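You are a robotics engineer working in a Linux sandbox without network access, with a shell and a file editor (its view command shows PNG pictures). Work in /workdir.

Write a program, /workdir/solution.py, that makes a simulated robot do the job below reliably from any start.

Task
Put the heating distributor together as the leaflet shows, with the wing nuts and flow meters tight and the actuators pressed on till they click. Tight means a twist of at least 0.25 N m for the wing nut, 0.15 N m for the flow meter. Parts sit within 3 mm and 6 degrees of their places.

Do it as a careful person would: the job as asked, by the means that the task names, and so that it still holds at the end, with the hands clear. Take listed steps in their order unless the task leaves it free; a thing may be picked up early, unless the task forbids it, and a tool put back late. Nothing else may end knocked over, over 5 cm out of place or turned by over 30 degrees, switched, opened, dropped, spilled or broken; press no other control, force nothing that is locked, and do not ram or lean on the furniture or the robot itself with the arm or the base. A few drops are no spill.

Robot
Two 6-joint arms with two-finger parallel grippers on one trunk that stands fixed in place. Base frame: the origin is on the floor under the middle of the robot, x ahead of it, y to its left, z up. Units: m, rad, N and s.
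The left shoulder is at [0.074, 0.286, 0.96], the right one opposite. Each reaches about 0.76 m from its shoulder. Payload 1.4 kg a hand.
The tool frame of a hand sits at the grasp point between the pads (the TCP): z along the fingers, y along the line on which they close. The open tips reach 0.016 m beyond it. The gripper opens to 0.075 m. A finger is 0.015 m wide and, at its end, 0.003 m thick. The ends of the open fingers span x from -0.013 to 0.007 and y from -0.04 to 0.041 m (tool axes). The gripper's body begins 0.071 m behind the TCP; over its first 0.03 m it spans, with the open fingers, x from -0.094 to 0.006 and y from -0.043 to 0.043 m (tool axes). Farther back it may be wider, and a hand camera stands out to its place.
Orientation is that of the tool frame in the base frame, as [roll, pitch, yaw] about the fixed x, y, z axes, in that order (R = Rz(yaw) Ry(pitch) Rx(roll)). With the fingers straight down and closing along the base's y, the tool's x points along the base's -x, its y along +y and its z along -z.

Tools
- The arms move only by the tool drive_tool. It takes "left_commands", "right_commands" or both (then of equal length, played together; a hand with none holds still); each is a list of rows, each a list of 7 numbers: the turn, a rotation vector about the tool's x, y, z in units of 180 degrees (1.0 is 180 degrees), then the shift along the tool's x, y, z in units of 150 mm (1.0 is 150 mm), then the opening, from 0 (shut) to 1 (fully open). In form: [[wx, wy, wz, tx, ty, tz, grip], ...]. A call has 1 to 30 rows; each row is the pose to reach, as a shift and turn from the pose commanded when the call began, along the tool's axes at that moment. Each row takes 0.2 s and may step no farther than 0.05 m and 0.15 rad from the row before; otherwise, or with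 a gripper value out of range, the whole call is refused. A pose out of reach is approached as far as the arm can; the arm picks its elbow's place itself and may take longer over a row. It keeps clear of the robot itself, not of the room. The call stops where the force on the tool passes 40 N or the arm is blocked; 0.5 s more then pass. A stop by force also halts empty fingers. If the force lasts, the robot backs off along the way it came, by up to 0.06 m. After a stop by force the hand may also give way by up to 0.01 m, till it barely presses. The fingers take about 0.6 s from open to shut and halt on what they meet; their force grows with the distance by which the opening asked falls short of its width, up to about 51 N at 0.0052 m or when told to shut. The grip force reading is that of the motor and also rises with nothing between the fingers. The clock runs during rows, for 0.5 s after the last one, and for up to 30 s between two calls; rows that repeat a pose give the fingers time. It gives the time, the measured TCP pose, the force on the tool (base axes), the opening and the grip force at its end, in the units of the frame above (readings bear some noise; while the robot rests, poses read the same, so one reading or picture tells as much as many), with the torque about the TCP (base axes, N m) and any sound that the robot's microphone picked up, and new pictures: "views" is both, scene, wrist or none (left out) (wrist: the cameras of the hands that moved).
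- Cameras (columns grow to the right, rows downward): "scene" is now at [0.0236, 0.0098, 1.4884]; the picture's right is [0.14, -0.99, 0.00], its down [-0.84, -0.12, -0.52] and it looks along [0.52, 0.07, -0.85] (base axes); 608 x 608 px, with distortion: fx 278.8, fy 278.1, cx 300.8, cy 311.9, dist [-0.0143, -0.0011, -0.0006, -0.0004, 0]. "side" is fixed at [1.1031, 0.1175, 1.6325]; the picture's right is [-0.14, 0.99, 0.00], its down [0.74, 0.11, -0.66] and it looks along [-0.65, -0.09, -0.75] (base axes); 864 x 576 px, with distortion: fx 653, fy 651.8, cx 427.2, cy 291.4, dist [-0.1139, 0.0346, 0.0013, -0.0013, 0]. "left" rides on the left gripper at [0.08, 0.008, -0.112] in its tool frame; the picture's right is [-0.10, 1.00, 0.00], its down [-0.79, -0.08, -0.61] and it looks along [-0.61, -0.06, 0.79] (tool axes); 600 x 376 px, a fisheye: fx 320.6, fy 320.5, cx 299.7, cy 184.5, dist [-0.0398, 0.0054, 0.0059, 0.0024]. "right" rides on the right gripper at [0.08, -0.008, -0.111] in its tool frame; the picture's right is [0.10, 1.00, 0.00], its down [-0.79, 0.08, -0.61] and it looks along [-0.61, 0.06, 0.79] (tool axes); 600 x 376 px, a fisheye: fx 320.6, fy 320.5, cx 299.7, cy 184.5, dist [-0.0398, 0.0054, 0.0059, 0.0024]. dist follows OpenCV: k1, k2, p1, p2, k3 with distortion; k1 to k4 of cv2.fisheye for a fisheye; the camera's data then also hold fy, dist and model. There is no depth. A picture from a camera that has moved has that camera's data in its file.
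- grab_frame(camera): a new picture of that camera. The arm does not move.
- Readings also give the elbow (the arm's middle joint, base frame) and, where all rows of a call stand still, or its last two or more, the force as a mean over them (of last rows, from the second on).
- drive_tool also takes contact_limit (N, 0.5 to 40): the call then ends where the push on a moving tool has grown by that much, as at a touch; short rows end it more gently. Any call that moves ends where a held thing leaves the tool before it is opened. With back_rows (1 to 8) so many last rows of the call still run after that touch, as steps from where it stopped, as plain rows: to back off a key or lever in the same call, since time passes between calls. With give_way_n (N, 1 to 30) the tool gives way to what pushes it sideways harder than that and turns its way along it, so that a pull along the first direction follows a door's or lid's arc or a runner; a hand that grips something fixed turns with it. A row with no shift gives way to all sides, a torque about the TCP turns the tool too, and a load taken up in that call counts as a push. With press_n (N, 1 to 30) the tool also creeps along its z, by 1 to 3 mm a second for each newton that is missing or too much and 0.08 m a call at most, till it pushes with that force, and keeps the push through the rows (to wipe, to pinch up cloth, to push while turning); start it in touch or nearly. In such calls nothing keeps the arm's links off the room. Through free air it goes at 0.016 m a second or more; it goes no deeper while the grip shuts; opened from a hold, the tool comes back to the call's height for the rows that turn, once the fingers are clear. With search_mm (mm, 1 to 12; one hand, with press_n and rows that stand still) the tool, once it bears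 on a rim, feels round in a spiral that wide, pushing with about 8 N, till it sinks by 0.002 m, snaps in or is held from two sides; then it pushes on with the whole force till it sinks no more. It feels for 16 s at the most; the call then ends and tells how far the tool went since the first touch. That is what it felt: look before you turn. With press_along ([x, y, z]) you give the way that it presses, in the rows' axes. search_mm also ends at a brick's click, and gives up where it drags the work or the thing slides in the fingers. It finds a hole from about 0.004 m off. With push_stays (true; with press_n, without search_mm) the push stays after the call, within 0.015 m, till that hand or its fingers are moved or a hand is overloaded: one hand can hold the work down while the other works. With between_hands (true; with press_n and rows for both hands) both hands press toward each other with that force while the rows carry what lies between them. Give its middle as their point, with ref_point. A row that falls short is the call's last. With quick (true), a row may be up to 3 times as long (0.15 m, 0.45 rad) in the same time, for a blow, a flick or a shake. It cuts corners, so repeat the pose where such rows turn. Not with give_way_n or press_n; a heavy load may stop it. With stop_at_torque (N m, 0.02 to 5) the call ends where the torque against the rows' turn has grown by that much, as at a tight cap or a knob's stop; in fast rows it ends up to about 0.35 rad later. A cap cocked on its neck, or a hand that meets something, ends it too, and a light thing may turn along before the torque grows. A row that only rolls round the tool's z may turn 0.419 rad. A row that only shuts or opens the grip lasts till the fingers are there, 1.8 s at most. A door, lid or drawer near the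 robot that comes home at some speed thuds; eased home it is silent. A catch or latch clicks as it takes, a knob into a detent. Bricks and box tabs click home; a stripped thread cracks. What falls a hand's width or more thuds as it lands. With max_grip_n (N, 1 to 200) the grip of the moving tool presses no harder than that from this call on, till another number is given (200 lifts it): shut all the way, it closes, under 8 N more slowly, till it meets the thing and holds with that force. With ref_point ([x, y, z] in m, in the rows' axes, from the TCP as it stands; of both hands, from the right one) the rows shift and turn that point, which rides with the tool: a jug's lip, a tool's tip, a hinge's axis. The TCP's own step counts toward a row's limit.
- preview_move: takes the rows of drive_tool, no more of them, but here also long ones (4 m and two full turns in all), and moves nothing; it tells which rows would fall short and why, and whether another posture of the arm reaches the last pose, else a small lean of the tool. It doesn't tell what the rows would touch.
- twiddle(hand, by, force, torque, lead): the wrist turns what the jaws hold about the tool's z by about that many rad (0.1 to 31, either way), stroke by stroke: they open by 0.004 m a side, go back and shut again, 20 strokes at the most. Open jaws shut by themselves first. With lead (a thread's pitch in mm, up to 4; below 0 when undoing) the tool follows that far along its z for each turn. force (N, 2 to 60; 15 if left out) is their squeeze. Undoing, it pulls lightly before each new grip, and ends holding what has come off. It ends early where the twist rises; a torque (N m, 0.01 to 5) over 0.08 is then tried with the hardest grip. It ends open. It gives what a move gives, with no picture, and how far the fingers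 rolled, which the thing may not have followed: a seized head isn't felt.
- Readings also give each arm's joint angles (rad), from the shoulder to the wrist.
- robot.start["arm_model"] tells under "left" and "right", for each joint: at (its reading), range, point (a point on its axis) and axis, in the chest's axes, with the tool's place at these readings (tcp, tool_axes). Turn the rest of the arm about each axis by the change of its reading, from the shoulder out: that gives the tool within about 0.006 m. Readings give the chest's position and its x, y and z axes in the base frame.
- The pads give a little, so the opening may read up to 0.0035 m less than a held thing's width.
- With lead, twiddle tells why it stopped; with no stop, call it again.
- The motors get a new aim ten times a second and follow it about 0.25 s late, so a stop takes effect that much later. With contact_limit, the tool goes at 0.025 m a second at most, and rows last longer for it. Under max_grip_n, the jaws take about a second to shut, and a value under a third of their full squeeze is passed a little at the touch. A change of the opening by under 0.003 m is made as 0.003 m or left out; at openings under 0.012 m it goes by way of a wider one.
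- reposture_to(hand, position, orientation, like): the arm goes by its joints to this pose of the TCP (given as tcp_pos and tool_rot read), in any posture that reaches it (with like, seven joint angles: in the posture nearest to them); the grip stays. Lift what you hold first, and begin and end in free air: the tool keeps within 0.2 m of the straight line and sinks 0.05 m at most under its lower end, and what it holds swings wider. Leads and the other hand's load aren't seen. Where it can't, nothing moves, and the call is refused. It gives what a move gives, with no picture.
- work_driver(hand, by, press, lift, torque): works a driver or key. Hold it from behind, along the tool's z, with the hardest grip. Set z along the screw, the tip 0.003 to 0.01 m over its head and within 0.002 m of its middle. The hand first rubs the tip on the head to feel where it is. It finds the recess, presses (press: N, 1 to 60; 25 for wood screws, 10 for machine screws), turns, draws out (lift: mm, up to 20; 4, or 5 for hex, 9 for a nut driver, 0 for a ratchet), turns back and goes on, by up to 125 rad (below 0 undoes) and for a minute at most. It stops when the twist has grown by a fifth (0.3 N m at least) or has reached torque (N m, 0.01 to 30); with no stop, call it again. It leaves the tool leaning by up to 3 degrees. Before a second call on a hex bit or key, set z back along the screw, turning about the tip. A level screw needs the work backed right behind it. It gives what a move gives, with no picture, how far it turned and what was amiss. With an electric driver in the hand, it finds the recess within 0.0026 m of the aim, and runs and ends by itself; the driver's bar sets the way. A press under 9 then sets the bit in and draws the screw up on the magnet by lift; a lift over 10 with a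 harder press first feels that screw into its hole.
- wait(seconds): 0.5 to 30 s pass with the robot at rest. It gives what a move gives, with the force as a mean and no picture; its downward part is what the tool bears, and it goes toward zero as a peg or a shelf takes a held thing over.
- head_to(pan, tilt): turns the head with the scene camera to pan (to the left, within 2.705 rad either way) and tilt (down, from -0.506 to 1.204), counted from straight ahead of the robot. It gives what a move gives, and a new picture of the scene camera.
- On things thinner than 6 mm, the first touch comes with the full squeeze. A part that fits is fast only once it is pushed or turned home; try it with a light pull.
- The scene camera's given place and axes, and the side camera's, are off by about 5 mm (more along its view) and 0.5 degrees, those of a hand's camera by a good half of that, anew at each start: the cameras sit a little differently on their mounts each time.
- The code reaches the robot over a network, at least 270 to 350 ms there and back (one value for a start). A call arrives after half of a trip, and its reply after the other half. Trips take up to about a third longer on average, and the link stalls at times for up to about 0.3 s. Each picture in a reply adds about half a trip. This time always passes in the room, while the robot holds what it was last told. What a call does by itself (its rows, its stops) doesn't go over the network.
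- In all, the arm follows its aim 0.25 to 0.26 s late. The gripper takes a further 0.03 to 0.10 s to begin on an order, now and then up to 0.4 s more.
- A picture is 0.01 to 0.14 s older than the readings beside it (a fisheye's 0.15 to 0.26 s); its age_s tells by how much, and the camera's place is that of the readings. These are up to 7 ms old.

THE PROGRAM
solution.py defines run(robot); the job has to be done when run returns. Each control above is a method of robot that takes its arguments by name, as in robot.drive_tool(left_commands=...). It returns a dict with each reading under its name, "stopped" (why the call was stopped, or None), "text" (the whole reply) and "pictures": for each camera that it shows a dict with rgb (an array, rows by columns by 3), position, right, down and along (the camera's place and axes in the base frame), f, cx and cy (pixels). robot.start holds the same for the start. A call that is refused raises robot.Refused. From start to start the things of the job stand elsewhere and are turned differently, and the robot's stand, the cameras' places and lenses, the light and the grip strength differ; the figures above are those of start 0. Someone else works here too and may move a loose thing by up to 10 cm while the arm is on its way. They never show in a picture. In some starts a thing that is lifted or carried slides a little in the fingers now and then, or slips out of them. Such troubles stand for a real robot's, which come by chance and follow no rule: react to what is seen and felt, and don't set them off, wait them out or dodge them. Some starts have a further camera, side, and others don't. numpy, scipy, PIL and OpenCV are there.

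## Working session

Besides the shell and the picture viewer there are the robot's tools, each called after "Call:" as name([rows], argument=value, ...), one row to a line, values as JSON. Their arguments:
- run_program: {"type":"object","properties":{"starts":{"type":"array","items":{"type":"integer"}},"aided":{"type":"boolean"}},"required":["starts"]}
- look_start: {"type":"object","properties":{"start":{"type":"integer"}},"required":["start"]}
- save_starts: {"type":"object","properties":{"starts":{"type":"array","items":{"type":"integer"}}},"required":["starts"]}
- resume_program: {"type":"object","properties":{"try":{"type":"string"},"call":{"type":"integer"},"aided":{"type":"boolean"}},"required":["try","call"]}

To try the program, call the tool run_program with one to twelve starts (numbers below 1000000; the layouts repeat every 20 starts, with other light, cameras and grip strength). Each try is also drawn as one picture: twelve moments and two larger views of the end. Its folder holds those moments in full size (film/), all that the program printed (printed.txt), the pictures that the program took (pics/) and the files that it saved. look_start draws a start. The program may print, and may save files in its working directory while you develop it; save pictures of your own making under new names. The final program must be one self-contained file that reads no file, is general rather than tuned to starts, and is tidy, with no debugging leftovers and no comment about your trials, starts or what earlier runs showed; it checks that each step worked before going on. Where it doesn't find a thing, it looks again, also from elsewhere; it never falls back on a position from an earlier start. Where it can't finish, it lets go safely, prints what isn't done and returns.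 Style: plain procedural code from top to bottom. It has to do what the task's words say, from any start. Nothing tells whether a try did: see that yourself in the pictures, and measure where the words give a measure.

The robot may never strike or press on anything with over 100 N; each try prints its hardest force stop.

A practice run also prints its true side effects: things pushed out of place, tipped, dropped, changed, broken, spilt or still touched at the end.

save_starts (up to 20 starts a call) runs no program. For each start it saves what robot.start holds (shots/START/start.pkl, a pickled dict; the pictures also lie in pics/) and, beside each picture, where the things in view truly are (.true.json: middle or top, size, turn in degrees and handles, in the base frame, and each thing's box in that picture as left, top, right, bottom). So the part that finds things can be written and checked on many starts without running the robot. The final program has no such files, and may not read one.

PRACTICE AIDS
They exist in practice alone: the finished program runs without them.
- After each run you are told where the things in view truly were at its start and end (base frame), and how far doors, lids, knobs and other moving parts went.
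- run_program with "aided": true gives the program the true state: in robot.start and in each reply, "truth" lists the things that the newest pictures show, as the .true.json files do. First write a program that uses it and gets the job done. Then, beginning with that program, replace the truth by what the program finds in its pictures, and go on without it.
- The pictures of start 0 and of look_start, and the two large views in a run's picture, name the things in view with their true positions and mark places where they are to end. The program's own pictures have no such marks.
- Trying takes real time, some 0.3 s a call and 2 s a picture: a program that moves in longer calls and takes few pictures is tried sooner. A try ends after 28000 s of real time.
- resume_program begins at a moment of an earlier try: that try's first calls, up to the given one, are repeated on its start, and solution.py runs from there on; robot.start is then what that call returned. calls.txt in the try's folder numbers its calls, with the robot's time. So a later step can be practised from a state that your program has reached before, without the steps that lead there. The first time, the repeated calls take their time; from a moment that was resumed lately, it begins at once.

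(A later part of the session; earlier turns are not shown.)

Call:
run_program(starts=[12,15,4,19], aided=true)

```text
start 12: the program ran to its end; ended at 3257 s after 1481 calls; force stops 0; side effects: none; picture: runs/043_start12/film.png
truly, at the start (base frame, m): distributor stand middle [0.494, 0.139, 0.793], turned 1.0 degrees; red flow bar middle [0.466, 0.466, 0.788], turned 0.0 degrees; blue return bar middle [0.528, 0.618, 0.76], turned -130.0 degrees; clamp strap middle [0.505, 0.273, 0.747], turned -95.0 degrees; clamp strap middle [0.504, 0.387, 0.747], turned -103.0 degrees; wing nut middle [0.308, 0.261, 0.748], turned -114.0 degrees; wing nut middle [0.326, -0.094, 0.748], turned 8.0 degrees; flow meter middle [0.342, -0.187, 0.753], turned 140.0 degrees; valve actuator middle [0.547, -0.066, 0.76], turned -106.0 degrees; flow meter middle [0.529, -0.236, 0.753], turned -13.0 degrees; valve actuator middle [0.302, 0.147, 0.76], turned -28.0 degrees; flow meter middle [0.515, -0.133, 0.753], turned 105.0 degrees; valve actuator middle [0.634, -0.1, 0.76], turned -75.0 degrees; thumb screw middle [0.35, -0.471, 0.762], turned -90.0 degrees; thumb screw middle [0.35, -0.429, 0.762], turned -90.0 degrees; thumb screw middle [0.35, -0.387, 0.762], turned -90.0 degrees
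truly, at the end (base frame, m): distributor stand middle [0.494, 0.139, 0.793], turned 1.0 degrees; red flow bar middle [0.477, 0.194, 0.804], turned 1.0 degrees; blue return bar middle [0.478, 0.083, 0.804], turned 1.0 degrees; clamp strap middle [0.39, 0.137, 0.822], turned -180.0 degrees; clamp strap middle [0.598, 0.141, 0.822], turned -180.0 degrees; wing nut middle [0.389, 0.137, 0.841], turned -82.0 degrees; wing nut middle [0.599, 0.141, 0.841], turned -14.0 degrees; flow meter middle [0.444, 0.193, 0.857], turned 91.0 degrees; valve actuator middle [0.545, 0.084, 0.85], turned -113.0 degrees; flow meter middle [0.544, 0.195, 0.857], turned 80.0 degrees; valve actuator middle [0.445, 0.083, 0.85], turned -123.0 degrees; flow meter middle [0.494, 0.194, 0.857], turned 58.0 degrees; valve actuator middle [0.495, 0.084, 0.85], turned -8.0 degrees; thumb screw middle [0.35, -0.471, 0.762], turned -90.0 degrees; thumb screw middle [0.35, -0.429, 0.762], turned -90.0 degrees; blanking plug middle [0.35, -0.527, 0.748], turned -90.0 degrees

start 15: the program ran to its end; ended at 4571 s after 2387 calls; force stops 0; side effects: none; picture: runs/043_start15/film.png
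truly, at the start (base frame, m): distributor stand middle [0.594, 0.155, 0.793], turned -107.0 degrees; red flow bar middle [0.508, 0.393, 0.788], turned -13.0 degrees; blue return bar middle [0.609, 0.513, 0.765], turned 16.0 degrees; clamp strap middle [0.397, 0.23, 0.747], turned 6.0 degrees; clamp strap middle [0.43, 0.015, 0.747], turned 0.0 degrees; wing nut middle [0.378, 0.047, 0.748], turned 76.0 degrees; wing nut middle [0.38, -0.202, 0.748], turned 153.0 degrees; flow meter middle [0.536, -0.059, 0.753], turned 58.0 degrees; valve actuator middle [0.443, -0.179, 0.76], turned 80.0 degrees; flow meter middle [0.493, -0.307, 0.753], turned 30.0 degrees; valve actuator middle [0.403, -0.303, 0.76], turned 18.0 degrees; flow meter middle [0.383, -0.061, 0.753], turned 62.0 degrees; valve actuator middle [0.691, -0.183, 0.76], turned 130.0 degrees; meter holder middle [0.524, -0.175, 0.751], turned -97.0 degrees; thumb screw middle [0.45, -0.445, 0.762], turned -90.0 degrees; thumb screw middle [0.45, -0.487, 0.762], turned -90.0 degrees
truly, at the end (base frame, m): distributor stand middle [0.595, 0.154, 0.793], turned -107.0 degrees; red flow bar middle [0.652, 0.153, 0.804], turned -107.0 degrees; blue return bar middle [0.547, 0.186, 0.804], turned -107.0 degrees; clamp strap middle [0.565, 0.055, 0.822], turned 72.0 degrees; clamp strap middle [0.625, 0.254, 0.822], turned 72.0 degrees; wing nut middle [0.626, 0.255, 0.841], turned 154.0 degrees; wing nut middle [0.564, 0.054, 0.841], turned 130.0 degrees; flow meter middle [0.456, 0.298, 0.753], turned 89.0 degrees; valve actuator middle [0.435, -0.193, 0.76], turned -1.0 degrees; flow meter middle [0.493, -0.307, 0.753], turned 30.0 degrees; valve actuator middle [0.403, -0.303, 0.76], turned 18.0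 degrees; flow meter middle [0.383, -0.061, 0.753], turned 62.0 degrees; valve actuator middle [0.607, -0.177, 0.76], turned 61.0 degrees; thumb screw middle [0.45, -0.529, 0.762], turned -90.0 degrees; thumb screw middle [0.45, -0.571, 0.762], turned -90.0 degrees; thumb screw middle [0.45, -0.487, 0.762], turned -90.0 degrees
Stopped: there is no way to take the nut
Not done: 2 of 2 nut parts
Not done: 3 of 3 meter parts
Not done: 3 of 3 actuator parts

start 4: the program ran to its end; ended at 3319 s after 1172 calls; force stops 0; side effects: none; picture: runs/043_start4/film.png
truly, at the start (base frame, m): distributor stand middle [0.562, 0.156, 0.793], turned 180.0 degrees; red flow bar middle [0.469, 0.441, 0.788], turned 11.0 degrees; blue return bar middle [0.453, 0.528, 0.788], turned 11.0 degrees; clamp strap middle [0.367, 0.215, 0.747], turned -174.0 degrees; clamp strap middle [0.419, -0.094, 0.747], turned 170.0 degrees; wing nut middle [0.42, -0.227, 0.748], turned -80.0 degrees; wing nut middle [0.363, -0.238, 0.748], turned 113.0 degrees; flow meter middle [0.349, 0.096, 0.753], turned 5.0 degrees; valve actuator middle [0.477, -0.306, 0.76], turned -104.0 degrees; flow meter middle [0.676, 0.017, 0.753], turned 114.0 degrees; valve actuator middle [0.634, -0.177, 0.76], turned -22.0 degrees; flow meter middle [0.662, -0.031, 0.753], turned 9.0 degrees; valve actuator middle [0.575, -0.022, 0.76], turned 178.0 degrees; meter holder middle [0.495, -0.13, 0.751], turned -90.0 degrees; thumb screw middle [0.4, -0.395, 0.762], turned -90.0 degrees; thumb screw middle [0.4, -0.437, 0.762], turned -90.0 degrees
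truly, at the end (base frame, m): distributor stand middle [0.562, 0.156, 0.793], turned 180.0 degrees; red flow bar middle [0.577, 0.101, 0.804], turned 179.0 degrees; blue return bar middle [0.578, 0.211, 0.804], turned 179.0 degrees; clamp strap middle [0.456, 0.158, 0.822], turned 179.0 degrees; clamp strap middle [0.666, 0.156, 0.822], turned 179.0 degrees; wing nut middle [0.457, 0.157, 0.841], turned -27.0 degrees; wing nut middle [0.499, 0.16, 0.769], turned -47.0 degrees; flow meter middle [0.349, 0.096, 0.753], turned 5.0 degrees; valve actuator middle [0.401, -0.265, 0.76], turned -90.0 degrees; flow meter middle [0.365, 0.016, 0.753], turned -177.0 degrees; valve actuator middle [0.634, -0.177, 0.76], turned -22.0 degrees; flow meter middle [0.609, -0.258, 0.753], turned -90.0 degrees; valve actuator middle [0.575, -0.022, 0.76], turned 178.0 degrees; thumb screw middle [0.4, -0.521, 0.762], turned -90.0 degrees; thumb screw middle [0.4, -0.479, 0.762], turned -90.0 degrees; thumb screw middle [0.4, -0.437, 0.762], turned -90.0 degrees
Stopped: there is no way to take the nut
Not done: 1 of 2 nut parts
Not done: 3 of 3 meter parts
Not done: 3 of 3 actuator parts

start 19: the program ran to its end; ended at 3010 s after 1432 calls; force stops 0; side effects: none; picture: runs/043_start19/film.png
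truly, at the start (base frame, m): distributor stand middle [0.59, 0.11, 0.793], turned -90.0 degrees; red flow bar middle [0.557, 0.362, 0.788], turned 0.0 degrees; blue return bar middle [0.525, 0.486, 0.782], turned 160.0 degrees; clamp strap middle [0.443, 0.194, 0.747], turned 17.0 degrees; clamp strap middle [0.395, -0.012, 0.747], turned 6.0 degrees; wing nut middle [0.394, -0.131, 0.748], turned 179.0 degrees; wing nut middle [0.433, -0.264, 0.748], turned 108.0 degrees; flow meter middle [0.686, -0.113, 0.753], turned 7.0 degrees; valve actuator middle [0.758, -0.243, 0.76], turned 119.0 degrees; flow meter middle [0.457, -0.102, 0.753], turned 110.0 degrees; valve actuator middle [0.416, -0.193, 0.76], turned -151.0 degrees; flow meter middle [0.725, 0.049, 0.753], turned -121.0 degrees; valve actuator middle [0.539, -0.36, 0.76], turned -8.0 degrees; meter holder middle [0.545, -0.18, 0.751], turned -90.0 degrees; bar rest middle [0.574, 0.406, 0.76], turned 0.0 degrees; thumb screw middle [0.45, -0.445, 0.762], turned -90.0 degrees
truly, at the end (base frame, m): distributor stand middle [0.591, 0.11, 0.793], turned -90.0 degrees; red flow bar middle [0.645, 0.128, 0.804], turned -90.0 degrees; blue return bar middle [0.536, 0.128, 0.804], turned -90.0 degrees; clamp strap middle [0.591, 0.215, 0.824], turned 84.0 degrees; clamp strap middle [0.59, 0.006, 0.834], turned -110.0 degrees; wing nut middle [0.59, 0.215, 0.843], turned 3.0 degrees; wing nut middle [0.591, 0.005, 0.843], turned 127.0 degrees; flow meter middle [0.45, -0.335, 0.753], turned 91.0 degrees; valve actuator middle [0.758, -0.243, 0.76], turned 119.0 degrees; flow meter middle [0.432, 0.134, 0.753], turned -61.0 degrees; valve actuator middle [0.416, -0.193, 0.76], turned -151.0 degrees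; flow meter middle [0.731, 0.07, 0.753], turned -34.0 degrees; valve actuator middle [0.539, -0.36, 0.76], turned -8.0 degrees; thumb screw middle [0.45, -0.529, 0.762], turned -90.0 degrees; thumb screw middle [0.45, -0.571, 0.762], turned -90.0 degrees; thumb screw middle [0.45, -0.487, 0.762], turned -90.0 degrees
Stopped: there is no way to take the nut
Not done: 1 of 2 nut parts
Not done: 3 of 3 meter parts
Not done: 3 of 3 actuator parts
```

```bash
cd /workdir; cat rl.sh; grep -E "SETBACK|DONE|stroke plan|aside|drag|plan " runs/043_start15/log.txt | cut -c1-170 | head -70
```

```text
#!/bin/sh
# rl.sh RUN [from-call]: condensed log
cut -c1-${3:-190} /workdir/runs/$1*/log.txt | sed 's/deg \[.*//; s/np.float64//g' | awk -v n=${2:-0} '{c=substr($1,2)+0; if(c>=n || substr($1,1,1)!="[") print}' | grep -v -e '] load' -e '] stand' -e '] hover' -e '] rim' -e '] LAND'
[59 t174] aside meter left False [0.428  0.3    0.7531]
[77 t218] aside actuator right True [ 0.5873 -0.1669  0.7601]
[98 t268] plan red bar left 1  0.027 [-0. -3. 34.] 0.0 40/78 -> 40/78 [0.6469 0.1395 0.807 ] 12.1
[125 t324] DONE red bar ([0.651, 0.154, 0.804], -107.0, 0)
[127 t330] plan blue bar left 2  0.034 [-30. -12.   0.] 0.0 35/72 -> 69/83 [0.5272 0.3994 0.7956] 12.1
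[129 t335] SETBACK the blue bar does not lie as expected
[132 t341] plan blue bar left 2  0.034 [-30. -12.   0.] 0.0 37/72 -> 69/83 [0.5272 0.3994 0.7956] 12.1
[154 t390] plan blue bar left 1  0.034 [-9.  0.  7.] 0.0 10/48 -> 10/48 [0.5416 0.1726 0.8062] 5.2
[181 t438] DONE blue bar ([0.547, 0.187, 0.804], -107.0, 0)
[181 t438] plan strap left 1  0.022 [ 0. -1. 21.] 0.0 30/68 -> 30/68 [0.5648 0.0545 0.8155] 5.9
[211 t495] DONE strap ([0.564, 0.055, 0.822], 72.0, 0)
[211 t495] plan strap left 1  0.022 [ 1.  0. 22.] 8.6 36/73 -> 36/73 [0.6242 0.2565 0.8131] 10.2
[239 t547] DONE strap ([0.626, 0.255, 0.822], 72.0, 0)
[239 t547] plan nut right 3  0.041 [0. 8. 8.] 0.0 45/83 -> 45/83 [0.4247 0.2108 0.7483] 17.0
[269 t627] plan nut left 2  0.041 [ 2.  8. 16.] 0.0 10/28 -> 53/90 [0.4249 0.14   0.744 ] 11.5
[285 t663] SETBACK the nut slipped from the fingers
[289 t672] plan nut left 1  0.016 [-4.  0. 18.] 0.0 30/68 -> 30/68 [0.564  0.0566 0.8374] 5.7
[313 t716] stroke plan nut left 40.0 45.0 90.0
[1073 t2028] SETBACK the nut does not come tight
[1073 t2028] plan nut left 3  0.041 [ 0. 10. 11.] 0.0 25/63 -> 25/63 [0.4247 0.2108 0.7483] 16.8
[1091 t2068] plan nut left 2  0.041 [ 2.  8. 16.] 0.0 10/27 -> 53/90 [0.4256 0.1825 0.744 ] 10.8
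[1106 t2102] SETBACK the nut slipped from the fingers
[1110 t2112] plan nut left 3  0.041 [ 2.  8. 13.] -0.0 12/26 -> 10/28 [0.4353 0.2292 0.7482] 16.0
[1128 t2160] plan nut left 2  0.041 [ 3.  8. 17.] 0.0 37/4 -> 42/79 [0.4277 0.2213 0.742 ] 9.9
[1147 t2202] SETBACK the nut slipped from the fingers
[1151 t2211] plan nut left 1  0.016 [-4.  0. 18.] 0.0 30/68 -> 30/68 [0.5623 0.056  0.8367] 5.7
[1458 t2668] SETBACK the nut does not go into its seat
[1469 t2700] plan nut left 1  0.016 [-5.  0. 18.] 0.0 35/73 -> 35/73 [0.6237 0.2553 0.8373] 5.7
[1498 t2762] stroke plan nut left 40.0 45.0 90.0
[2258 t4082] SETBACK the nut does not come tight
[2334 t4382] plan nut right 3 rough 0.039 [ 4.  8. 13.] -0.0 5/43 -> 5/43 [ 0.4692 -0.0253  0.7482] 27.7
[2356 t4430] SETBACK the fingers missed the nut
[2386 t4534] SETBACK there is no way to take the nut
[2386 t4534] SETBACK there is no way to take the nut
[2386 t4534] SETBACK there is no way to take the nut
[2386 t4534] SETBACK there is no way to take the nut
[2386 t4534] SETBACK there is no way to take the nut
```

```bash
cd /workdir; grep -E "STROKE" runs/043_start15/log.txt | sed 's/STROKE nut//; s/astray//; s/twist//' | cut -c1-120 | awk 'NR<=8 || (NR>=24 && NR<=48)'; grep -c STROKE runs/043_start15/log.txt;  grep -E "stroke plan" runs/043_start{12,4,19}/log.txt | cut -c1-100
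```

```text
[321 t734]  90.0 0.0239 0.0153  0.11  [ 6.9 -1.2 -2.8] ([0.563, 0.054, 0.848], 91.0, 0)
[327 t746]  180.0 0.0393 0.0153  0.0  [-0.8 -6.4  4.1] ([0.563, 0.054, 0.848], 24.0, 0)
[332 t762]  270.0 0.016 0.0151  0.14  [-1.3 -0.4  0.5] ([0.563, 0.054, 0.848], -50.0, 0)
[338 t777]  360.0 0.0153 0.0153  0.08  [ 3.7 -0.9 -0.9] ([0.563, 0.054, 0.848], -89.0, 0)
[344 t789]  450.0 0.0393 0.0153  0.02  [-0.5 -8.5  3.7] ([0.563, 0.054, 0.847], -157.0, 0)
[349 t805]  540.0 0.016 0.016  0.09  [ 0.8 -0.5  0.7] ([0.563, 0.054, 0.847], 118.0, 0)
[354 t818]  630.0 0.0405 0.0403  0.13  [ 1.4 -0.7 -0.5] ([0.563, 0.054, 0.847], 29.0, 0)
[359 t832]  720.0 0.0158 0.0151  0.1  [-0.1 -0.7  0.3] ([0.563, 0.054, 0.847], -50.0, 0)
[436 t1010]  1800.0 0.0151 0.0151  0.13  [ 1.6 -0.8 -0.6] ([0.563, 0.054, 0.844], -90.0, 0)
[441 t1022]  1818.0 0.0151 0.0151  0.1  [ 1.7  0.6 -0.8] ([0.563, 0.054, 0.844], -158.0, 0)
[443 t1024]  1836.0 0.0151 0.0151  0.12  [ 1.7  0.  -1. ] ([0.563, 0.054, 0.844], -176.0, 0)
[445 t1026]  1854.0 0.0151 0.0151  0.08  [ 2.5 -0.3 -0.7] ([0.563, 0.054, 0.844], 166.0, 0)
[447 t1029]  1872.0 0.0151 0.0151  0.09  [ 1.6 -0.6 -0.9] ([0.563, 0.054, 0.843], 148.0, 0)
[449 t1031]  1890.0 0.0151 0.0151  0.13  [ 1.4 -0.9 -1. ] ([0.563, 0.054, 0.843], 130.0, 0)
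[455 t1044]  1908.0 0.0151 0.0151  0.1  [ 1.3  0.7 -0.1] ([0.563, 0.054, 0.843], 162.0, 0)
[457 t1046]  1926.0 0.0151 0.0151  0.12  [ 1.8  0.3 -0.2] ([0.563, 0.054, 0.843], 143.0, 0)
[459 t1049]  1944.0 0.0151 0.0151  0.13  [ 2.5 -0.2  0.5] ([0.563, 0.054, 0.843], 125.0, 0)
[461 t1051]  1962.0 0.0151 0.0151  0.13  [ 1.7 -0.6 -0.3] ([0.563, 0.054, 0.843], 108.0, 0)
[463 t1054]  1980.0 0.0151 0.0151  0.09  [ 1.4 -0.5 -0.4] ([0.563, 0.054, 0.843], 89.0, 0)
[469 t1066]  1998.0 0.0151 0.0151  0.1  [ 3.   0.6 -1.1] ([0.563, 0.054, 0.843], 21.0, 0)
[471 t1068]  2016.0 0.0151 0.0151  0.14  [ 3.3  0.2 -1. ] ([0.563, 0.054, 0.843], 4.0, 0)
[473 t1070]  2034.0 0.0151 0.0151  0.07  [ 4.  -0.3 -0.7] ([0.563, 0.054, 0.843], -15.0, 0)
[475 t1073]  2052.0 0.0151 0.0151  0.12  [ 3.1 -0.7 -1.2] ([0.563, 0.054, 0.843], -32.0, 0)
[477 t1075]  2070.0 0.0151 0.0151  0.09  [ 2.9 -1.  -1.2] ([0.563, 0.054, 0.843], -50.0, 0)
[483 t1088]  2088.0 0.0151 0.0151  0.09  [ 2.8  0.8 -0.4] ([0.563, 0.054, 0.843], -18.0, 0)
[485 t1090]  2106.0 0.0151 0.0151  0.11  [ 3.1  0.1 -0.5] ([0.563, 0.054, 0.843], -36.0, 0)
[487 t1093]  2124.0 0.0151 0.0151  0.1  [ 3.4 -0.4 -0.4] ([0.563, 0.054, 0.843], -54.0, 0)
[489 t1095]  2142.0 0.0151 0.0151  0.08  [ 2.9 -0.4 -0.6] ([0.563, 0.054, 0.843], -72.0, 0)
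[491 t1098]  2160.0 0.0151 0.0151  0.11  [ 2.5 -0.8 -0.5] ([0.563, 0.054, 0.843], -90.0, 0)
[496 t1109]  2178.0 0.0393 0.0389  0.08  [ 2.9  0.9 -0.7] ([0.563, 0.054, 0.843], -111.0, 0)
[499 t1112]  2196.0 0.0393 0.0216  -0.05  [ 8.5 -1.   1.2] ([0.563, 0.054, 0.842], -164.0, 0)
[501 t1116]  2214.0 0.0393 0.0153  0.08  [ 3.3 -0.1  1.4] ([0.563, 0.054, 0.842], 165.0, 0)
[503 t1118]  2232.0 0.0393 0.0149  0.12  [ 2.1 -0.8  0.9] ([0.563, 0.054, 0.842], 148.0, 0)
488
runs/043_start12/log.txt:[552 t1050] stroke plan nut left 0.0 90.0 180.0
runs/043_start12/log.txt:[715 t1486] stroke plan nut left 40.0 45.0 90.0
runs/043_start12/log.txt:[1000 t2052] stroke plan meter left 0.0 90.0 180.0
runs/043_start12/log.txt:[1105 t2327] stroke plan meter left 40.0 80.0 160.0
runs/043_start12/log.txt:[1233 t2642] stroke plan meter left 16.0 90.0 180.0
runs/043_start4/log.txt:[462 t971] stroke plan nut left 0.0 90.0 180.0
runs/043_start4/log.txt:[862 t2232] stroke plan nut left 0.0 90.0 180.0
runs/043_start19/log.txt:[420 t1042] stroke plan nut left 48.0 75.0 150.0
runs/043_start19/log.txt:[606 t1459] stroke plan nut left 44.0 45.0 90.0
```

```bash
cd /workdir; f(){ grep -E "STROKE nut" runs/$1/log.txt | sed 's/STROKE nut//; s/astray//; s/twist//; s/(\[[0-9.]*, [0-9.]*, //; s/ t[0-9]*\]//' ; }; f 043_start15 | awk 'NR>=62 && NR<=125' | awk '{printf "%s %s %.0f %.0f %s z%s %s | ", $1,$2,$3*1000,$4*1000,$5,$(NF-2),$(NF-1); if(NR%4==0) print ""}' | tr -d '],' | sed 's/\.0 / /g; s/z0.8//g'; echo; f 043_start12 | tail -22 | cut -c1-100
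```

```text
[543 2484 40 15 0.08 41 -53 | [545 2502 40 15 0.15 41 -71 | [547 2520 40 15 0.12 41 -89 | [553 2538 40 15 0.04 41 -163 | 
[555 2556 40 15 0.08 41 180 | [557 2574 40 15 0.1 41 162 | [559 2592 40 15 0.28 41 146 | [561 2610 40 15 0.32 41 129 | 
[567 2628 40 24 -0.26 41 135 | [569 2646 40 21 0.09 41 135 | [572 2664 40 16 0.03 41 135 | [574 2682 40 16 0.11 41 135 | 
[576 2700 40 15 0.32 41 132 | [582 2718 39 23 -0.21 41 137 | [584 2736 39 15 0.23 41 148 | [586 2754 39 16 0.2 41 138 | 
[588 2772 39 16 0.09 41 138 | [590 2790 39 15 0.28 41 131 | [596 2808 39 24 -0.14 41 135 | [598 2826 39 21 0.14 41 135 | 
[601 2844 39 16 0.05 41 135 | [603 2862 39 16 0.11 41 135 | [605 2880 39 15 0.33 41 131 | [611 2898 39 23 -0.11 41 138 | 
[613 2916 39 15 0.26 41 149 | [615 2934 39 15 0.07 41 146 | [617 2952 39 14 0.23 41 143 | [619 2970 39 15 0.3 41 127 | 
[625 2988 40 25 -0.28 41 132 | [627 3006 40 21 0.14 41 132 | [630 3024 40 15 0.03 41 132 | [632 3042 40 16 0.13 41 132 | 
[634 3060 40 15 0.34 41 131 | [640 3078 39 24 -0.15 41 136 | [642 3096 39 21 0.15 41 136 | [645 3114 39 16 0.05 41 136 | 
[647 3132 39 16 0.08 41 136 | [649 3150 39 15 0.32 41 131 | [655 3168 39 24 -0.26 41 137 | [657 3186 39 21 0.13 41 137 | 
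[660 3204 39 16 0.02 41 137 | [662 3222 39 16 0.12 41 137 | [664 3240 39 15 0.3 41 132 | [670 3258 39 23 -0.12 41 139 | 
[672 3276 39 16 0.24 41 151 | [674 3294 39 16 0.13 41 147 | [676 3312 39 15 0.13 41 147 | [678 3330 39 15 0.32 41 131 | 
[684 3348 39 24 -0.13 41 135 | [686 3366 39 21 0.1 41 135 | [689 3384 39 16 0.07 41 135 | [691 3402 39 16 0.12 41 135 | 
[693 3420 39 15 0.35 41 131 | [699 3438 39 24 -0.14 41 138 | [701 3456 39 15 0.26 41 149 | [703 3474 39 16 0.25 41 141 | 
[705 3492 39 16 0.06 41 140 | [707 3510 39 15 0.28 41 131 | [713 3528 39 24 -0.13 41 135 | [715 3546 39 21 0.12 41 135 | 
[718 3564 39 16 0.05 41 135 | [720 3582 39 16 0.08 41 135 | [722 3600 39 15 0.32 41 132 | [728 3618 39 24 -0.12 41 137 | 

[896  2124.0 0.0398 0.0398  0.09  [ 1.1 -0.4 -0. ] 0.842], -97.0, 0)
[898  2142.0 0.0398 0.0398  0.14  [ 1.2 -0.1 -0.4] 0.842], -114.0, 0)
[901  2160.0 0.0398 0.0151  0.0  [ 5.6 -0.7 -0.8] 0.842], -79.0, 0)
[906  2178.0 0.0398 0.0398  0.12  [-0.   0.1  1.2] 0.842], -98.0, 0)
[908  2196.0 0.0398 0.0395  0.11  [ 0.4 -0.2  1.1] 0.842], -116.0, 0)
[910  2214.0 0.0398 0.0395  0.12  [ 0.8 -0.3  1.5] 0.842], -134.0, 0)
[912  2232.0 0.0398 0.0395  0.09  [ 0.5 -0.2  1.2] 0.842], -152.0, 0)
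[914  2250.0 0.0398 0.0395  0.1  [ 0.6 -0.1  1.1] 0.841], -171.0, 0)
[919  2268.0 0.0151 0.0151  0.11  [ 1.6 -0.2  0.6] 0.841], 171.0, 0)
[921  2286.0 0.0151 0.0151  0.11  [ 1.5 -0.3  0.9] 0.841], 153.0, 0)
[923  2304.0 0.0151 0.0151  0.11  [ 2.3 -0.2  1.5] 0.841], 135.0, 0)
[925  2322.0 0.0151 0.0151  0.13  [ 1.7 -0.2  0.8] 0.841], 117.0, 0)
[927  2340.0 0.0151 0.0151  0.11  [ 1.5 -0.2  0.5] 0.841], 99.0, 0)
[932  2358.0 0.0392 0.0392  0.12  [ 1.  -0.1  0.2] 0.841], 80.0, 0)
[934  2376.0 0.0392 0.0389  0.11  [ 1.6 -0.2 -0. ] 0.841], 61.0, 0)
[936  2394.0 0.0392 0.0389  0.25  [ 1.9 -0.5  0.7] 0.841], 43.0, 0)
[938  2412.0 0.0392 0.0389  0.34  [ 1.7 -0.2  0.3] 0.841], 25.0, 0)
[940  2430.0 0.0392 0.0389  0.45  [ 1.8 -0.4 -0.1] 0.841], 8.0, 0)
[945  2448.0 0.0148 0.016  0.22  [-0.  -0.4  0.5] 0.841], 8.0, 0)
[947  2466.0 0.0148 0.0154  0.09  [-0.4 -0.1  0.8] 0.841], 8.0, 0)
[949  2484.0 0.0148 0.0151  0.53  [ 0.3 -0.4  1.8] 0.841], 2.0, 0)
[951  2502.0 0.0148 0.0154  0.58  [-0.7 -0.3  1. ] 0.841], -14.0, 0)
```

```bash
cd /workdir; grep -E "SETBACK|DONE|stroke plan|aside|drag|plan |PLACED|PECK" runs/043_start4/log.txt | sed 's/np.float64//g' | cut -c1-180 | uniq -f2 | head -50
```

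```text
[59 t182] aside meter right False [ 0.594  -0.2323  0.7531]
[83 t240] aside meter right True [ 0.37   -0.012   0.7531]
[105 t298] plan red bar left 1  0.027 [ 0.  4. 35.] 0.0 25/14 -> 25/13 [0.561  0.1027 0.807 ] 9.9
[124 t342] PECK red bar 0 [-0. -0.] [ 1.  -0.7] True -12.1 ('true', array([-14.,  -1.,   4.]), (179.0, 2))
[130 t352] PLACED red bar 0.81 0.53 255 [-0.6  0.5  0.5] [ 0.4 -0.2 -0.1] ([0.579, 0.101, 0.804], 179.0, 0)
[130 t352] DONE red bar ([0.579, 0.101, 0.804], 179.0, 0)
[130 t352] plan blue bar left 1  0.027 [ 0.  2. 35.] 0.0 30/8 -> 30/8 [0.5614 0.2111 0.8072] 10.1
[149 t401] SETBACK the left arm cannot go straight to its goal
[151 t411] SETBACK the left arm was stopped on its way
[160 t435] plan blue bar left 1  0.034 [-12.   0.   7.] 0.0 20/58 -> 20/58 [0.5632 0.2103 0.8091] 4.8
[182 t475] PECK blue bar 0 [-0. -0.] [ 0.7 -0.8] True -10.5 ('true', array([-15.,  -1.,   6.]), (180.0, 1))
[189 t487] PLACED blue bar 0.74 0.31 178 [-0.5  0.   0.6] [-0.6 -0.1  0. ] ([0.58, 0.211, 0.804], 179.0, 0)
[189 t487] DONE blue bar ([0.58, 0.211, 0.804], 179.0, 0)
[189 t487] plan strap left 1  0.022 [ 0. -3. 20.] 0.0 30/8 -> 30/8 [0.4562 0.1584 0.8132] 4.3
[217 t538] PECK strap 0 [-0. -0.] [-0.2 -0.4] True -7.6 ('true', array([ 1. , -1. , 21.5]), (179.0, 2))
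[224 t551] PLACED strap 0.86 0.08 55 [-0.3 -0.5 -0.3] [-0.   0.  -0.1] ([0.458, 0.157, 0.822], 179.0, 0)
[224 t551] DONE strap ([0.458, 0.157, 0.822], 179.0, 0)
[224 t551] plan strap left 1  0.022 [ 4.  1. 23.] 25.8 39/70 -> 39/70 [0.6658 0.1558 0.8129] 22.8
[252 t608] PECK strap 0 [-0. -0.] [ 0.1 -0.1] True -9.5 ('true', array([ 1. , -0. , 19.5]), (179.0, 3))
[259 t620] PLACED strap 0.75 0.07 49 [-1.1  0.5  0.3] [ 0.1 -0.  -0.1] ([0.668, 0.156, 0.822], 179.0, 0)
[259 t620] DONE strap ([0.668, 0.156, 0.822], 179.0, 0)
[259 t620] plan nut right 2  0.041 [ 0.  8. 17.] 0.0 15/23 -> 46/84 [ 0.3956 -0.1025  0.744 ] 9.6
[291 t695] plan nut left 1  0.016 [ 2. -0. 19.] 0.0 20/58 -> 20/58 [0.457  0.1577 0.837 ] 4.1
[326 t764] PECK nut 0 [-0. -0.] [0.4 0.3] False 0.4 ('true', array([-5. , -4. , 25.5]), (-140.0, 18))
[335 t778] PECK nut 1 [-0.9 -0.9] [-1.4 -0.7] False -4.0 ('true', array([-2. , -3. , 21.5]), (-141.0, 21))
[341 t788] PECK nut 2 [-0.  -0.9] [ 0.2 -0.9] False -4.0 ('true', array([-5. , -5. , 21.5]), (-159.0, 39))
[352 t804] PECK nut 3 [1.2 1.5] [0.8 1.2] False -4.0 ('true', array([-5. , -5. , 21.5]), (-159.0, 38))
[360 t816] PECK nut 4 [-0.9  0.6] [-1.4  0.4] False -4.2 ('true', array([-5. , -5. , 21.5]), (-159.0, 38))
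[369 t830] PECK nut 5 [-1.2 -2.1] [-1.4 -1.6] False -2.8 ('true', array([-7. , -6. , 22.5]), (-158.0, 38))
[383 t851] PECK nut 6 [2.1 1.2] [2.1 1.7] False 3.5 ('true', array([-4. , -3. , 29.5]), (-160.0, 38))
[398 t874] PECK nut 7 [ 1.8 -0. ] [2.1 0.3] False 3.9 ('true', array([-5. , -6. , 21.5]), (-159.0, 41))
[405 t885] PECK nut 8 [-0.3  1.5] [-0.3  1.7] False 3.1 ('true', array([-5. , -2. , 29.5]), (-161.0, 41))
[413 t896] PECK nut 9 [-0.  -1.8] [-0.1 -2.2] False -5.2 ('true', array([-5. , -6. , 21.5]), (-159.0, 41))
[427 t917] PECK nut 10 [-2.4 -2.1] [-2.6 -1.9] False -4.9 ('true', array([-6. , -7. , 21.5]), (-160.0, 42))
[434 t928] PECK nut 11 [ 1.2 -0.9] [ 1.2 -1.3] False -5.2 ('true', array([-5. , -6. , 21.5]), (-160.0, 42))
[448 t948] PECK nut 12 [1.2 2.7] [1.4 2.7] False 2.9 ('true', array([-4. , -1. , 29.5]), (-160.0, 41))
[459 t965] PECK nut 13 [-0.3 -0. ] [-0.1 -0.4] True -6.1 ('true', array([-5. , -6. , 21.5]), (-159.0, 40))
[462 t971] stroke plan nut left 0.0 90.0 180.0
[493 t1055] SETBACK the nut does not come tight
[493 t1055] plan nut right 2  0.041 [-0.  8. 21.] -0.0 45/83 -> 31/8 [ 0.3977 -0.0987  0.742 ] 9.9
[521 t1118] SETBACK the nut slipped from the fingers
[525 t1129] plan nut right 2  0.041 [-2.  7. 22.] -0.0 49/87 -> 27/13 [ 0.3987 -0.0577  0.742 ] 9.8
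[527 t1136] SETBACK the nut is not where it was
[529 t1142] plan nut right 2  0.041 [-3.  9. 20.] -0.0 35/72 -> 28/14 [ 0.3975 -0.0556  0.744 ] 10.5
[533 t1152] SETBACK the nut is not where it was
[536 t1160] plan nut right 2  0.041 [-2.  7. 22.] -0.0 50/87 -> 27/13 [ 0.3987 -0.0577  0.742 ] 12.8
[540 t1171] SETBACK the nut is not where it was
[545 t1187] plan nut right 2  0.041 [-3.  9. 20.] -0.0 35/72 -> 28/14 [ 0.3975 -0.0556  0.744 ] 14.0
[549 t1197] SETBACK the nut is not where it was
[554 t1212] plan nut right 2  0.041 [-2.  7. 22.] -0.0 50/88 -> 27/13 [ 0.3987 -0.0577  0.742 ] 16.0
```

```bash
cd /workdir; grep -E "SETBACK|DONE|stroke plan|aside|drag|plan |PLACED|PECK strap" runs/043_start19/log.txt | sed 's/np.float64//g' | cut -c1-180 | uniq -f2 | head -50
```

```text
[57 t173] aside meter right False [ 0.428  -0.34    0.7531]
[79 t227] drag meter left 42/54 3 [-9.7 36.3  0. ]
[91 t261] dragged ([0.734, 0.057, 0.753], -31.0, 90)
[94 t270] drag meter left 54/83 3 [-9.8 36.7  0. ]
[102 t289] dragged ([0.737, 0.056, 0.753], 149.0, 90)
[106 t300] drag meter left 48/58 3 [-36.9  -9.9   0. ]
[116 t321] dragged ([0.733, 0.059, 0.753], 152.0, 90)
[119 t330] drag meter left 54/62 3 [-10.5  39.3   0. ]
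[128 t353] dragged ([0.731, 0.06, 0.753], 151.0, 90)
[133 t369] drag meter left 54/62 3 [-9.9 36.9  0. ]
[143 t391] dragged ([0.724, 0.065, 0.753], 150.0, 90)
[146 t400] drag meter left 54/62 3 [ 0.  47.5  0. ]
[158 t428] dragged ([0.734, 0.064, 0.753], 146.0, 90)
[163 t444] drag meter left 54/62 3 [-29.   0.   0.]
[173 t474] dragged ([0.727, 0.067, 0.753], -34.0, 90)
[176 t482] drag meter left 54/62 3 [ 0.  45.7  0. ]
[185 t507] dragged ([0.731, 0.07, 0.753], -34.0, 90)
[185 t507] plan red bar left 1  0.027 [-1. -3. 34.] 0.0 40/78 -> 40/78 [0.6456 0.1087 0.807 ] 13.7
[209 t559] PLACED red bar 0.77 0.51 367 [-0.5  0.2  0.2] [ 0.6 -0.1 -0.1] ([0.645, 0.127, 0.804], -90.0, 0)
[209 t559] DONE red bar ([0.645, 0.127, 0.804], -90.0, 0)
[209 t559] plan blue bar left 1  0.034 [-14.   0.   7.] 0.0 19/56 -> 15/53 [0.5362 0.1098 0.8076] 5.2
[242 t620] PLACED blue bar 0.62 0.35 125 [0.3 0.6 0.2] [-0.4  0.1 -0. ] ([0.536, 0.127, 0.804], -90.0, 0)
[242 t620] DONE blue bar ([0.536, 0.127, 0.804], -90.0, 0)
[242 t620] plan strap left 1  0.022 [ 0. -2. 21.] 0.0 25/63 -> 25/63 [0.5934 0.2146 0.8143] 4.8
[264 t666] PECK strap 0 [-0. -0.] [ 0.2 -0.2] True -9.8 ('true', array([ 0. , -1. , 18.5]), (90.0, 1))
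[271 t678] PLACED strap 0.51 -0.05 19 [-1.1 -2.2 -0. ] [ 0.  -0.  -0.4] ([0.591, 0.214, 0.822], 90.0, 0)
[273 t682] PLACED strap 0.57 -0.02 26 [ 0.5 -2.7  0.3] [-0.1 -0.  -0.7] ([0.591, 0.214, 0.822], 90.0, 0)
[273 t682] DONE strap ([0.591, 0.214, 0.822], 90.0, 0)
[273 t682] plan strap left 1  0.022 [ 0.  1. 20.] 0.0 40/78 -> 40/78 [0.5901 0.0048 0.8135] 6.9
[285 t707] SETBACK the strap slipped from the fingers
[293 t732] aside meter right False [0.4023 0.124  0.7531]
[314 t792] aside nut right False [0.4277 0.2187 0.742 ]
[346 t876] drag strap right 0/38 3 [-52. -30.   0.]
[359 t916] dragged None
[363 t930] plan strap left 1  0.022 [-0. -1. 20.] 0.0 40/78 -> 40/78 [0.5901 0.0048 0.8135] 6.9
[391 t987] PECK strap 0 [-0. -0.] [-0.8 -0.3] True -6.4 ('true', array([ 1. , -1. , 24.5]), (-90.0, 179))
[398 t999] PLACED strap 0.47 -0.05 22 [-0.8  3.8 -0. ] [ 0.  -0.  -0.1] ([0.591, 0.005, 0.831], -90.0, 180)
[400 t1004] PLACED strap 0.66 0.13 58 [-0.1 -0.4  2.1] [1.4 0.2 1.3] ([0.591, 0.005, 0.831], -90.0, 180)
[400 t1004] DONE strap ([0.591, 0.005, 0.831], -90.0, 180)
[400 t1004] plan nut left 1  0.016 [ 3. -0. 18.] 0.0 25/63 -> 25/63 [0.5916 0.2138 0.8388] 4.7
[420 t1042] stroke plan nut left 48.0 75.0 150.0
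[511 t1276] DONE nut ([0.59, 0.215, 0.843], 0.0, 0)
[511 t1276] plan nut right 2  0.041 [ 0.  8. 16.] 0.0 10/28 -> 51/89 [ 0.4556 -0.1025  0.744 ] 11.7
[546 t1354] plan nut left 1  0.016 [ 6. -0. 18.] 0.0 40/78 -> 40/78 [0.5907 0.0051 0.8366] 6.3
[606 t1459] stroke plan nut left 44.0 45.0 90.0
[1402 t2862] SETBACK the nut does not come tight
[1409 t2886] plan nut right 3 rough 0.014 [-5. 14.  3.] -0.0 43/79 -> 42/78 [ 0.4381 -0.0553  0.7517] 27.1
[1414 t2907] SETBACK the nut is not where it was
[1430 t2968] SETBACK there is no way to take the nut
```

```bash
cd /workdir; sed 's/np.float64//g' runs/043_start4/log.txt | awk '{c=substr($1,2)+0; if(c>=286 && c<=337) print}' | grep -v '] stand' | cut -c1-210; cat sv.py
```

```text
[286 t684]   lower 1 5.4 [-1.7, 0.7, 6.2]
[289 t689] laid ([0.392, -0.106, 0.751], 104.0, 0)
[291 t695] locate nut 0.59 0.60 68 1 [-9.5 -4.9 -0.5] mm [  0.   -0.1 -16.2] deg
[291 t695] locate holder 0.70 0.68 112 0 [ 1.3  0.8 -1. ] mm [-0.1  0.   0.3] deg
[291 t695] plan nut left 1  0.016 [ 2. -0. 19.] 0.0 20/58 -> 20/58 [0.457  0.1577 0.837 ] 4.1
[296 t714] track nut 0.75 0.64 72 shown 1.00 1 [ 0.  -1.2  0.5] mm [ 0.   0.1 -0. ] deg
[300 t720] track nut 0.69 0.60 62 shown 1.00 1 [-0.2 -0.8  1. ] mm [-0.1  0.2  0.5] deg
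[303 t726] at grasp [-0.6 -0.4 -1.5] mm [ 0.6 -0.4 -0. ] deg
[304 t728] closed 0.0158 25.8 ([1.3, -0.5, -0.5], [0.03, -0.05, 0.03])
[306 t731] load 0.65 49 [0.7 0.7 0.5] mm [-0.1  0.  -0.1] deg slid 0.82 64 [ 2.7  0.9 -1.7] mm [-0.  -0.8  0.4] deg
[308 t738] load 0.18 7 [-0.4 -0.1 -0.2] mm [ 0. -0. -0.] deg slid 0.13 5 [-0.8 -0.1  0. ] mm [ 0.   0.6 -0. ] deg
[308 t738] hover [ 1.7 -2.8 -9.4] mm [ 0.2 -0.4 -0. ] deg ([0.459, 0.158, 0.87], -136.0, 1)
[311 t742] load 0.74 28 [ 0.7 -1.   0.2] mm [0.1 0.  0.1] deg slid 0.79 33 [ 1.4 -1.2 -1.2] mm [0.4 1.2 0.1] deg
[311 t742] hover [0.1 1.6 3. ] mm [ 0.5 -0.1  0.3] deg ([0.46, 0.156, 0.857], -136.0, 1)
[316 t749] load 0.05 2 [ 0.6 -0.1  0.3] mm [ 0.  0. -0.] deg slid 0.67 28 [ 1.1 -1.5 -1.3] mm [0.3 0.5 0.3] deg
[316 t749] hover [ 0.5  0.5 -4.3] mm [ 0.3 -0.1  0.2] deg ([0.46, 0.158, 0.864], -136.0, 0)
[320 t754] load 0.78 32 [-0.  -0.2 -0.1] mm [ 0.  -0.   0.1] deg slid 0.76 31 [ 0.3 -0.2 -0.7] mm [0.1 0.3 0.2] deg
[320 t754] hover [0.1 0.7 2.2] mm [ 0.3 -0.   0.3] deg ([0.46, 0.158, 0.857], -136.0, 0)
[324 t762]   lower 1 9.9 [-5.7, 2.5, 5.4]
[325 t764]   lower 3 8.4 [-5.4, 2.5, 5.8]
[326 t764] PECK nut 0 [-0. -0.] [0.4 0.3] False 0.4 ('true', array([-5. , -4. , 25.5]), (-140.0, 18))
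[328 t766] load 0.49 22 [-0.4 -0.4 -0.3] mm [ 0.1 -0.  -0. ] deg slid 0.48 21 [-0.7 -0.6 -0.2] mm [0.1 0.2 0.1] deg
[328 t766] hover [-1.5  0.5 -1.6] mm [-0.1  0.1  0.2] deg ([0.463, 0.159, 0.861], -140.0, 19)
[333 t776]   lower 1 4.2 [-5.7, 2.5, 2.5]
[334 t778]   lower 3 4.0 [-5.8, 2.4, 5.5]
[335 t778] PECK nut 1 [-0.9 -0.9] [-1.4 -0.7] False -4.0 ('true', array([-2. , -3. , 21.5]), (-141.0, 21))
[337 t780] load 0.37 14 [-0.  -0.4 -0.1] mm [ 0.1  0.  -0. ] deg slid 0.38 15 [-0.2 -0.6 -0.7] mm [ 0.2  0.4 -0.1] deg
[337 t780] hover [0.2 1.5 1.3] mm [-0.1 -1.3  0.2] deg ([0.461, 0.159, 0.858], -141.0, 20)
"""sv.py RUN cols scale [tags/indices]: stored views with the models drawn in"""
from off import *
V=load_views(sys.argv[1]); cols=int(sys.argv[2]); sc=float(sys.argv[3]); sel=sys.argv[4:]
crop=None
if sel and sel[0].startswith('crop='): crop=[int(int(a)*sc) for a in sel[0][5:].split(',')]; sel=sel[1:]
plain='plain' in sel; sel=[a for a in sel if a!='plain']
ims=[]
for i,v in enumerate(V):
    if sel and v.tag not in sel and 'c%d'%v.call not in sel and str(i) not in sel: continue
    im=draw(v,[] if plain else [(SHAPES[k],P) for k,P in v.things],sc)
    if crop: im=im[crop[1]:crop[3],crop[0]:crop[2]]
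    ims.append(label(im,'%d c%d %s'%(i,v.call,v.tag)))
grid(ims,cols); print(len(V),len(ims))
```

```bash
cd /workdir; OMP_NUM_THREADS=1 python3 sv.py 043_start4 3 2.5 crop=220,130,400,270 c306 c308 c320 c328 c351 c456 c345 c448
```

```text
220 5
```

View /workdir/v/a.png

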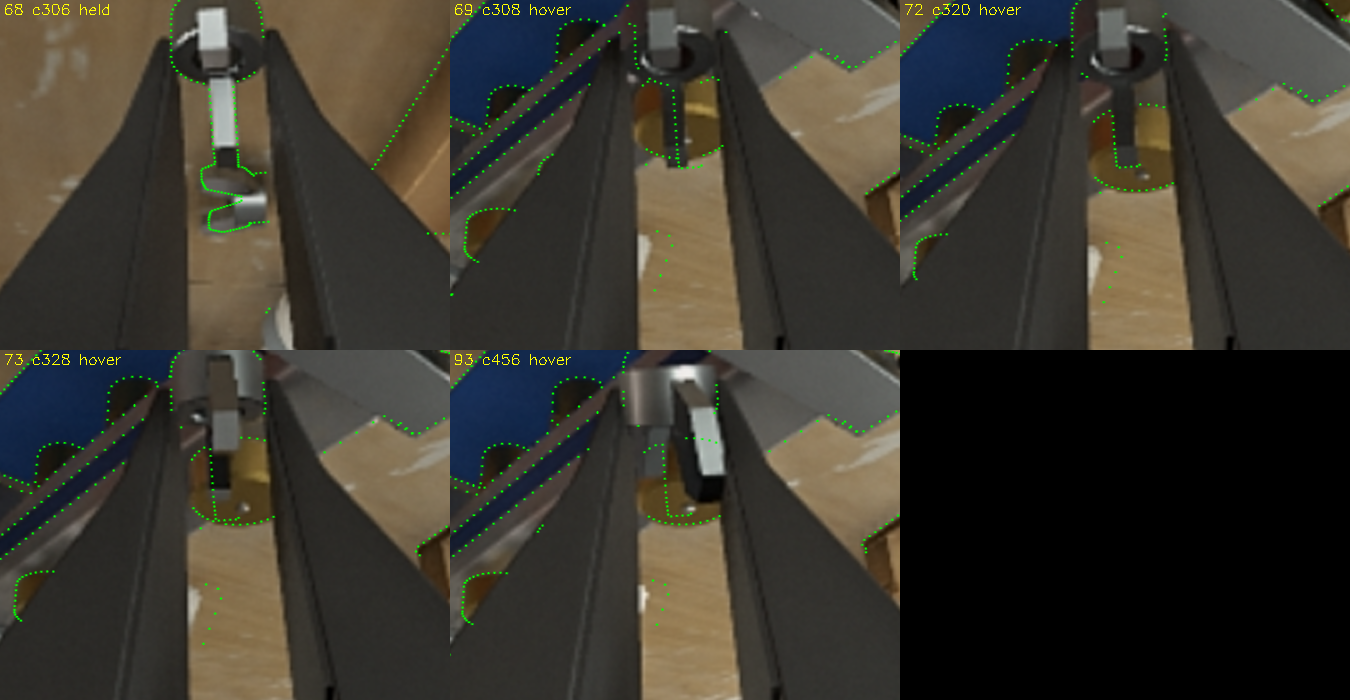

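```bash
cd /workdir; sed 's/np.float64//g' runs/043_start4/log.txt | awk '{c=substr($1,2)+0; if(c>=506 && c<=535) print}' | grep -v '] stand' | cut -c1-170; sed 's/np.float64//g' runs/043_start4/log.txt | awk '{c=substr($1,2)+0; if(c>=555) print}' | grep -E "SETBACK|DONE|stroke plan|aside|drag|plan |PECK" | cut -c1-130 | uniq -f2 | head -30;  OMP_NUM_THREADS=1 python3 sv.py 043_start4 3 1.6 crop=170,60,450,260 c525 c527 c529 c533 c536 c540
```

```text
[507 t1085] track nut 0.70 0.59 81 shown 1.00 0 [-1.7 -1.5  0.6] mm [ 0.1 -0.  -1.8] deg
[514 t1096] at grasp [-1.7 -0.9  0.5] mm [-0.9 -0.2 -0.2] deg
[515 t1099] closed 0.0403 27.1 ([-1.0, 0.7, -1.0], [-0.04, -0.08, 0.0])
[520 t1114]    >> drive_tool {} stopped in row 6 (right hand): the held thing left the tool; the commanded pose is now the measured one | stops so far: 1
[521 t1118] SETBACK the nut slipped from the fingers
[525 t1129] locate nut 0.68 0.52 76 4 [35.2 -0.4  1.2] mm [ -7.2  17.2 -80.1] deg
[525 t1129] plan nut right 2  0.041 [-2.  7. 22.] -0.0 49/87 -> 27/13 [ 0.3987 -0.0577  0.742 ] 9.8
[527 t1136] track nut 0.39 0.13 42 shown 1.00 4 [1.1 0.1 1. ] mm [ 0.8 -0.5  1.5] deg
[527 t1136] SETBACK the nut is not where it was
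[529 t1142] locate nut 0.76 0.62 87 4 [0.9 0.3 0.2] mm [-0.2  0.1 -0.4] deg
[529 t1142] plan nut right 2  0.041 [-3.  9. 20.] -0.0 35/72 -> 28/14 [ 0.3975 -0.0556  0.744 ] 10.5
[531 t1149] track nut 0.39 0.31 43 shown 1.00 4 [1.5 0.9 1.1] mm [ 0.3 -0.2  0.5] deg
[533 t1152] track nut 0.27 0.14 30 shown 1.00 4 [0.9 1.4 0.8] mm [ 0.6 -0.2  0.5] deg
[533 t1152] SETBACK the nut is not where it was
[559 t1225] SETBACK the nut is not where it was
[614 t1450] plan nut right 2  0.041 [ 0.  8. 18.] 0.0 45/83 -> 45/83 [ 0.4  -0.1   0.74] 10.4
[616 t1458] SETBACK the nut is not where it was
[699 t1768] SETBACK the nut is nowhere to be seen
[733 t1901] plan nut right 2 rough 0.04 [-1. -7. 17.] 0.0 45/83 -> 45/83 [ 0.4  -0.1   0.74] 16.6
[735 t1909] SETBACK the nut is not where it was
[762 t2010] plan nut right 3  0.041 [-3.  9. 17.] -0.0 20/58 -> 20/58 [ 0.4053 -0.1892  0.7482] 16.6
[789 t2069] plan nut right 2  0.041 [-3.  8. 17.] 0.0 35/5 -> 42/79 [ 0.3977 -0.1013  0.742 ] 9.1
[798 t2090] SETBACK the fingers missed the nut
[803 t2105] plan nut right 2  0.041 [-0. 13. 16.] -0.0 50/88 -> 39/4 [ 0.3656 -0.0975  0.744 ] 10.8
[830 t2164] plan nut left 1  0.016 [ 2. -0. 19.] 0.0 20/58 -> 20/57 [0.4547 0.1581 0.8376] 4.2
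[859 t2226] PECK nut 0 [-0. -0.] [0.2 0.4] True -7.5 ('true', array([ 0. , -1. , 18.5]), (45.0, 0))
[862 t2232] stroke plan nut left 0.0 90.0 180.0
[973 t2546] DONE nut ([0.457, 0.157, 0.841], -27.0, 0)
[973 t2546] aside actuator right False [ 0.3738 -0.26    0.7601]
[992 t2592] plan nut right 2  0.041 [-2.  8. 21.] -0.0 45/83 -> 32/8 [ 0.4    -0.1374  0.742 ] 12.1
[994 t2600] SETBACK the nut is not where it was
[1018 t2693] plan nut right 2  0.016 [ 2. -0. 19.] 0.0 20/58 -> 20/58 [ 0.4  -0.1   0.74] 15.4
[1020 t2701] SETBACK the nut is not where it was
[1092 t3008] plan nut right 2  0.041 [ 0.  8. 19.] 0.0 40/78 -> 40/78 [ 0.4  -0.1   0.74] 16.5
[1094 t3016] SETBACK the nut is not where it was
[1149 t3228] aside meter right False [ 0.578  -0.26    0.7531]
[1171 t3282] SETBACK there is no way to take the nut
220 6
```

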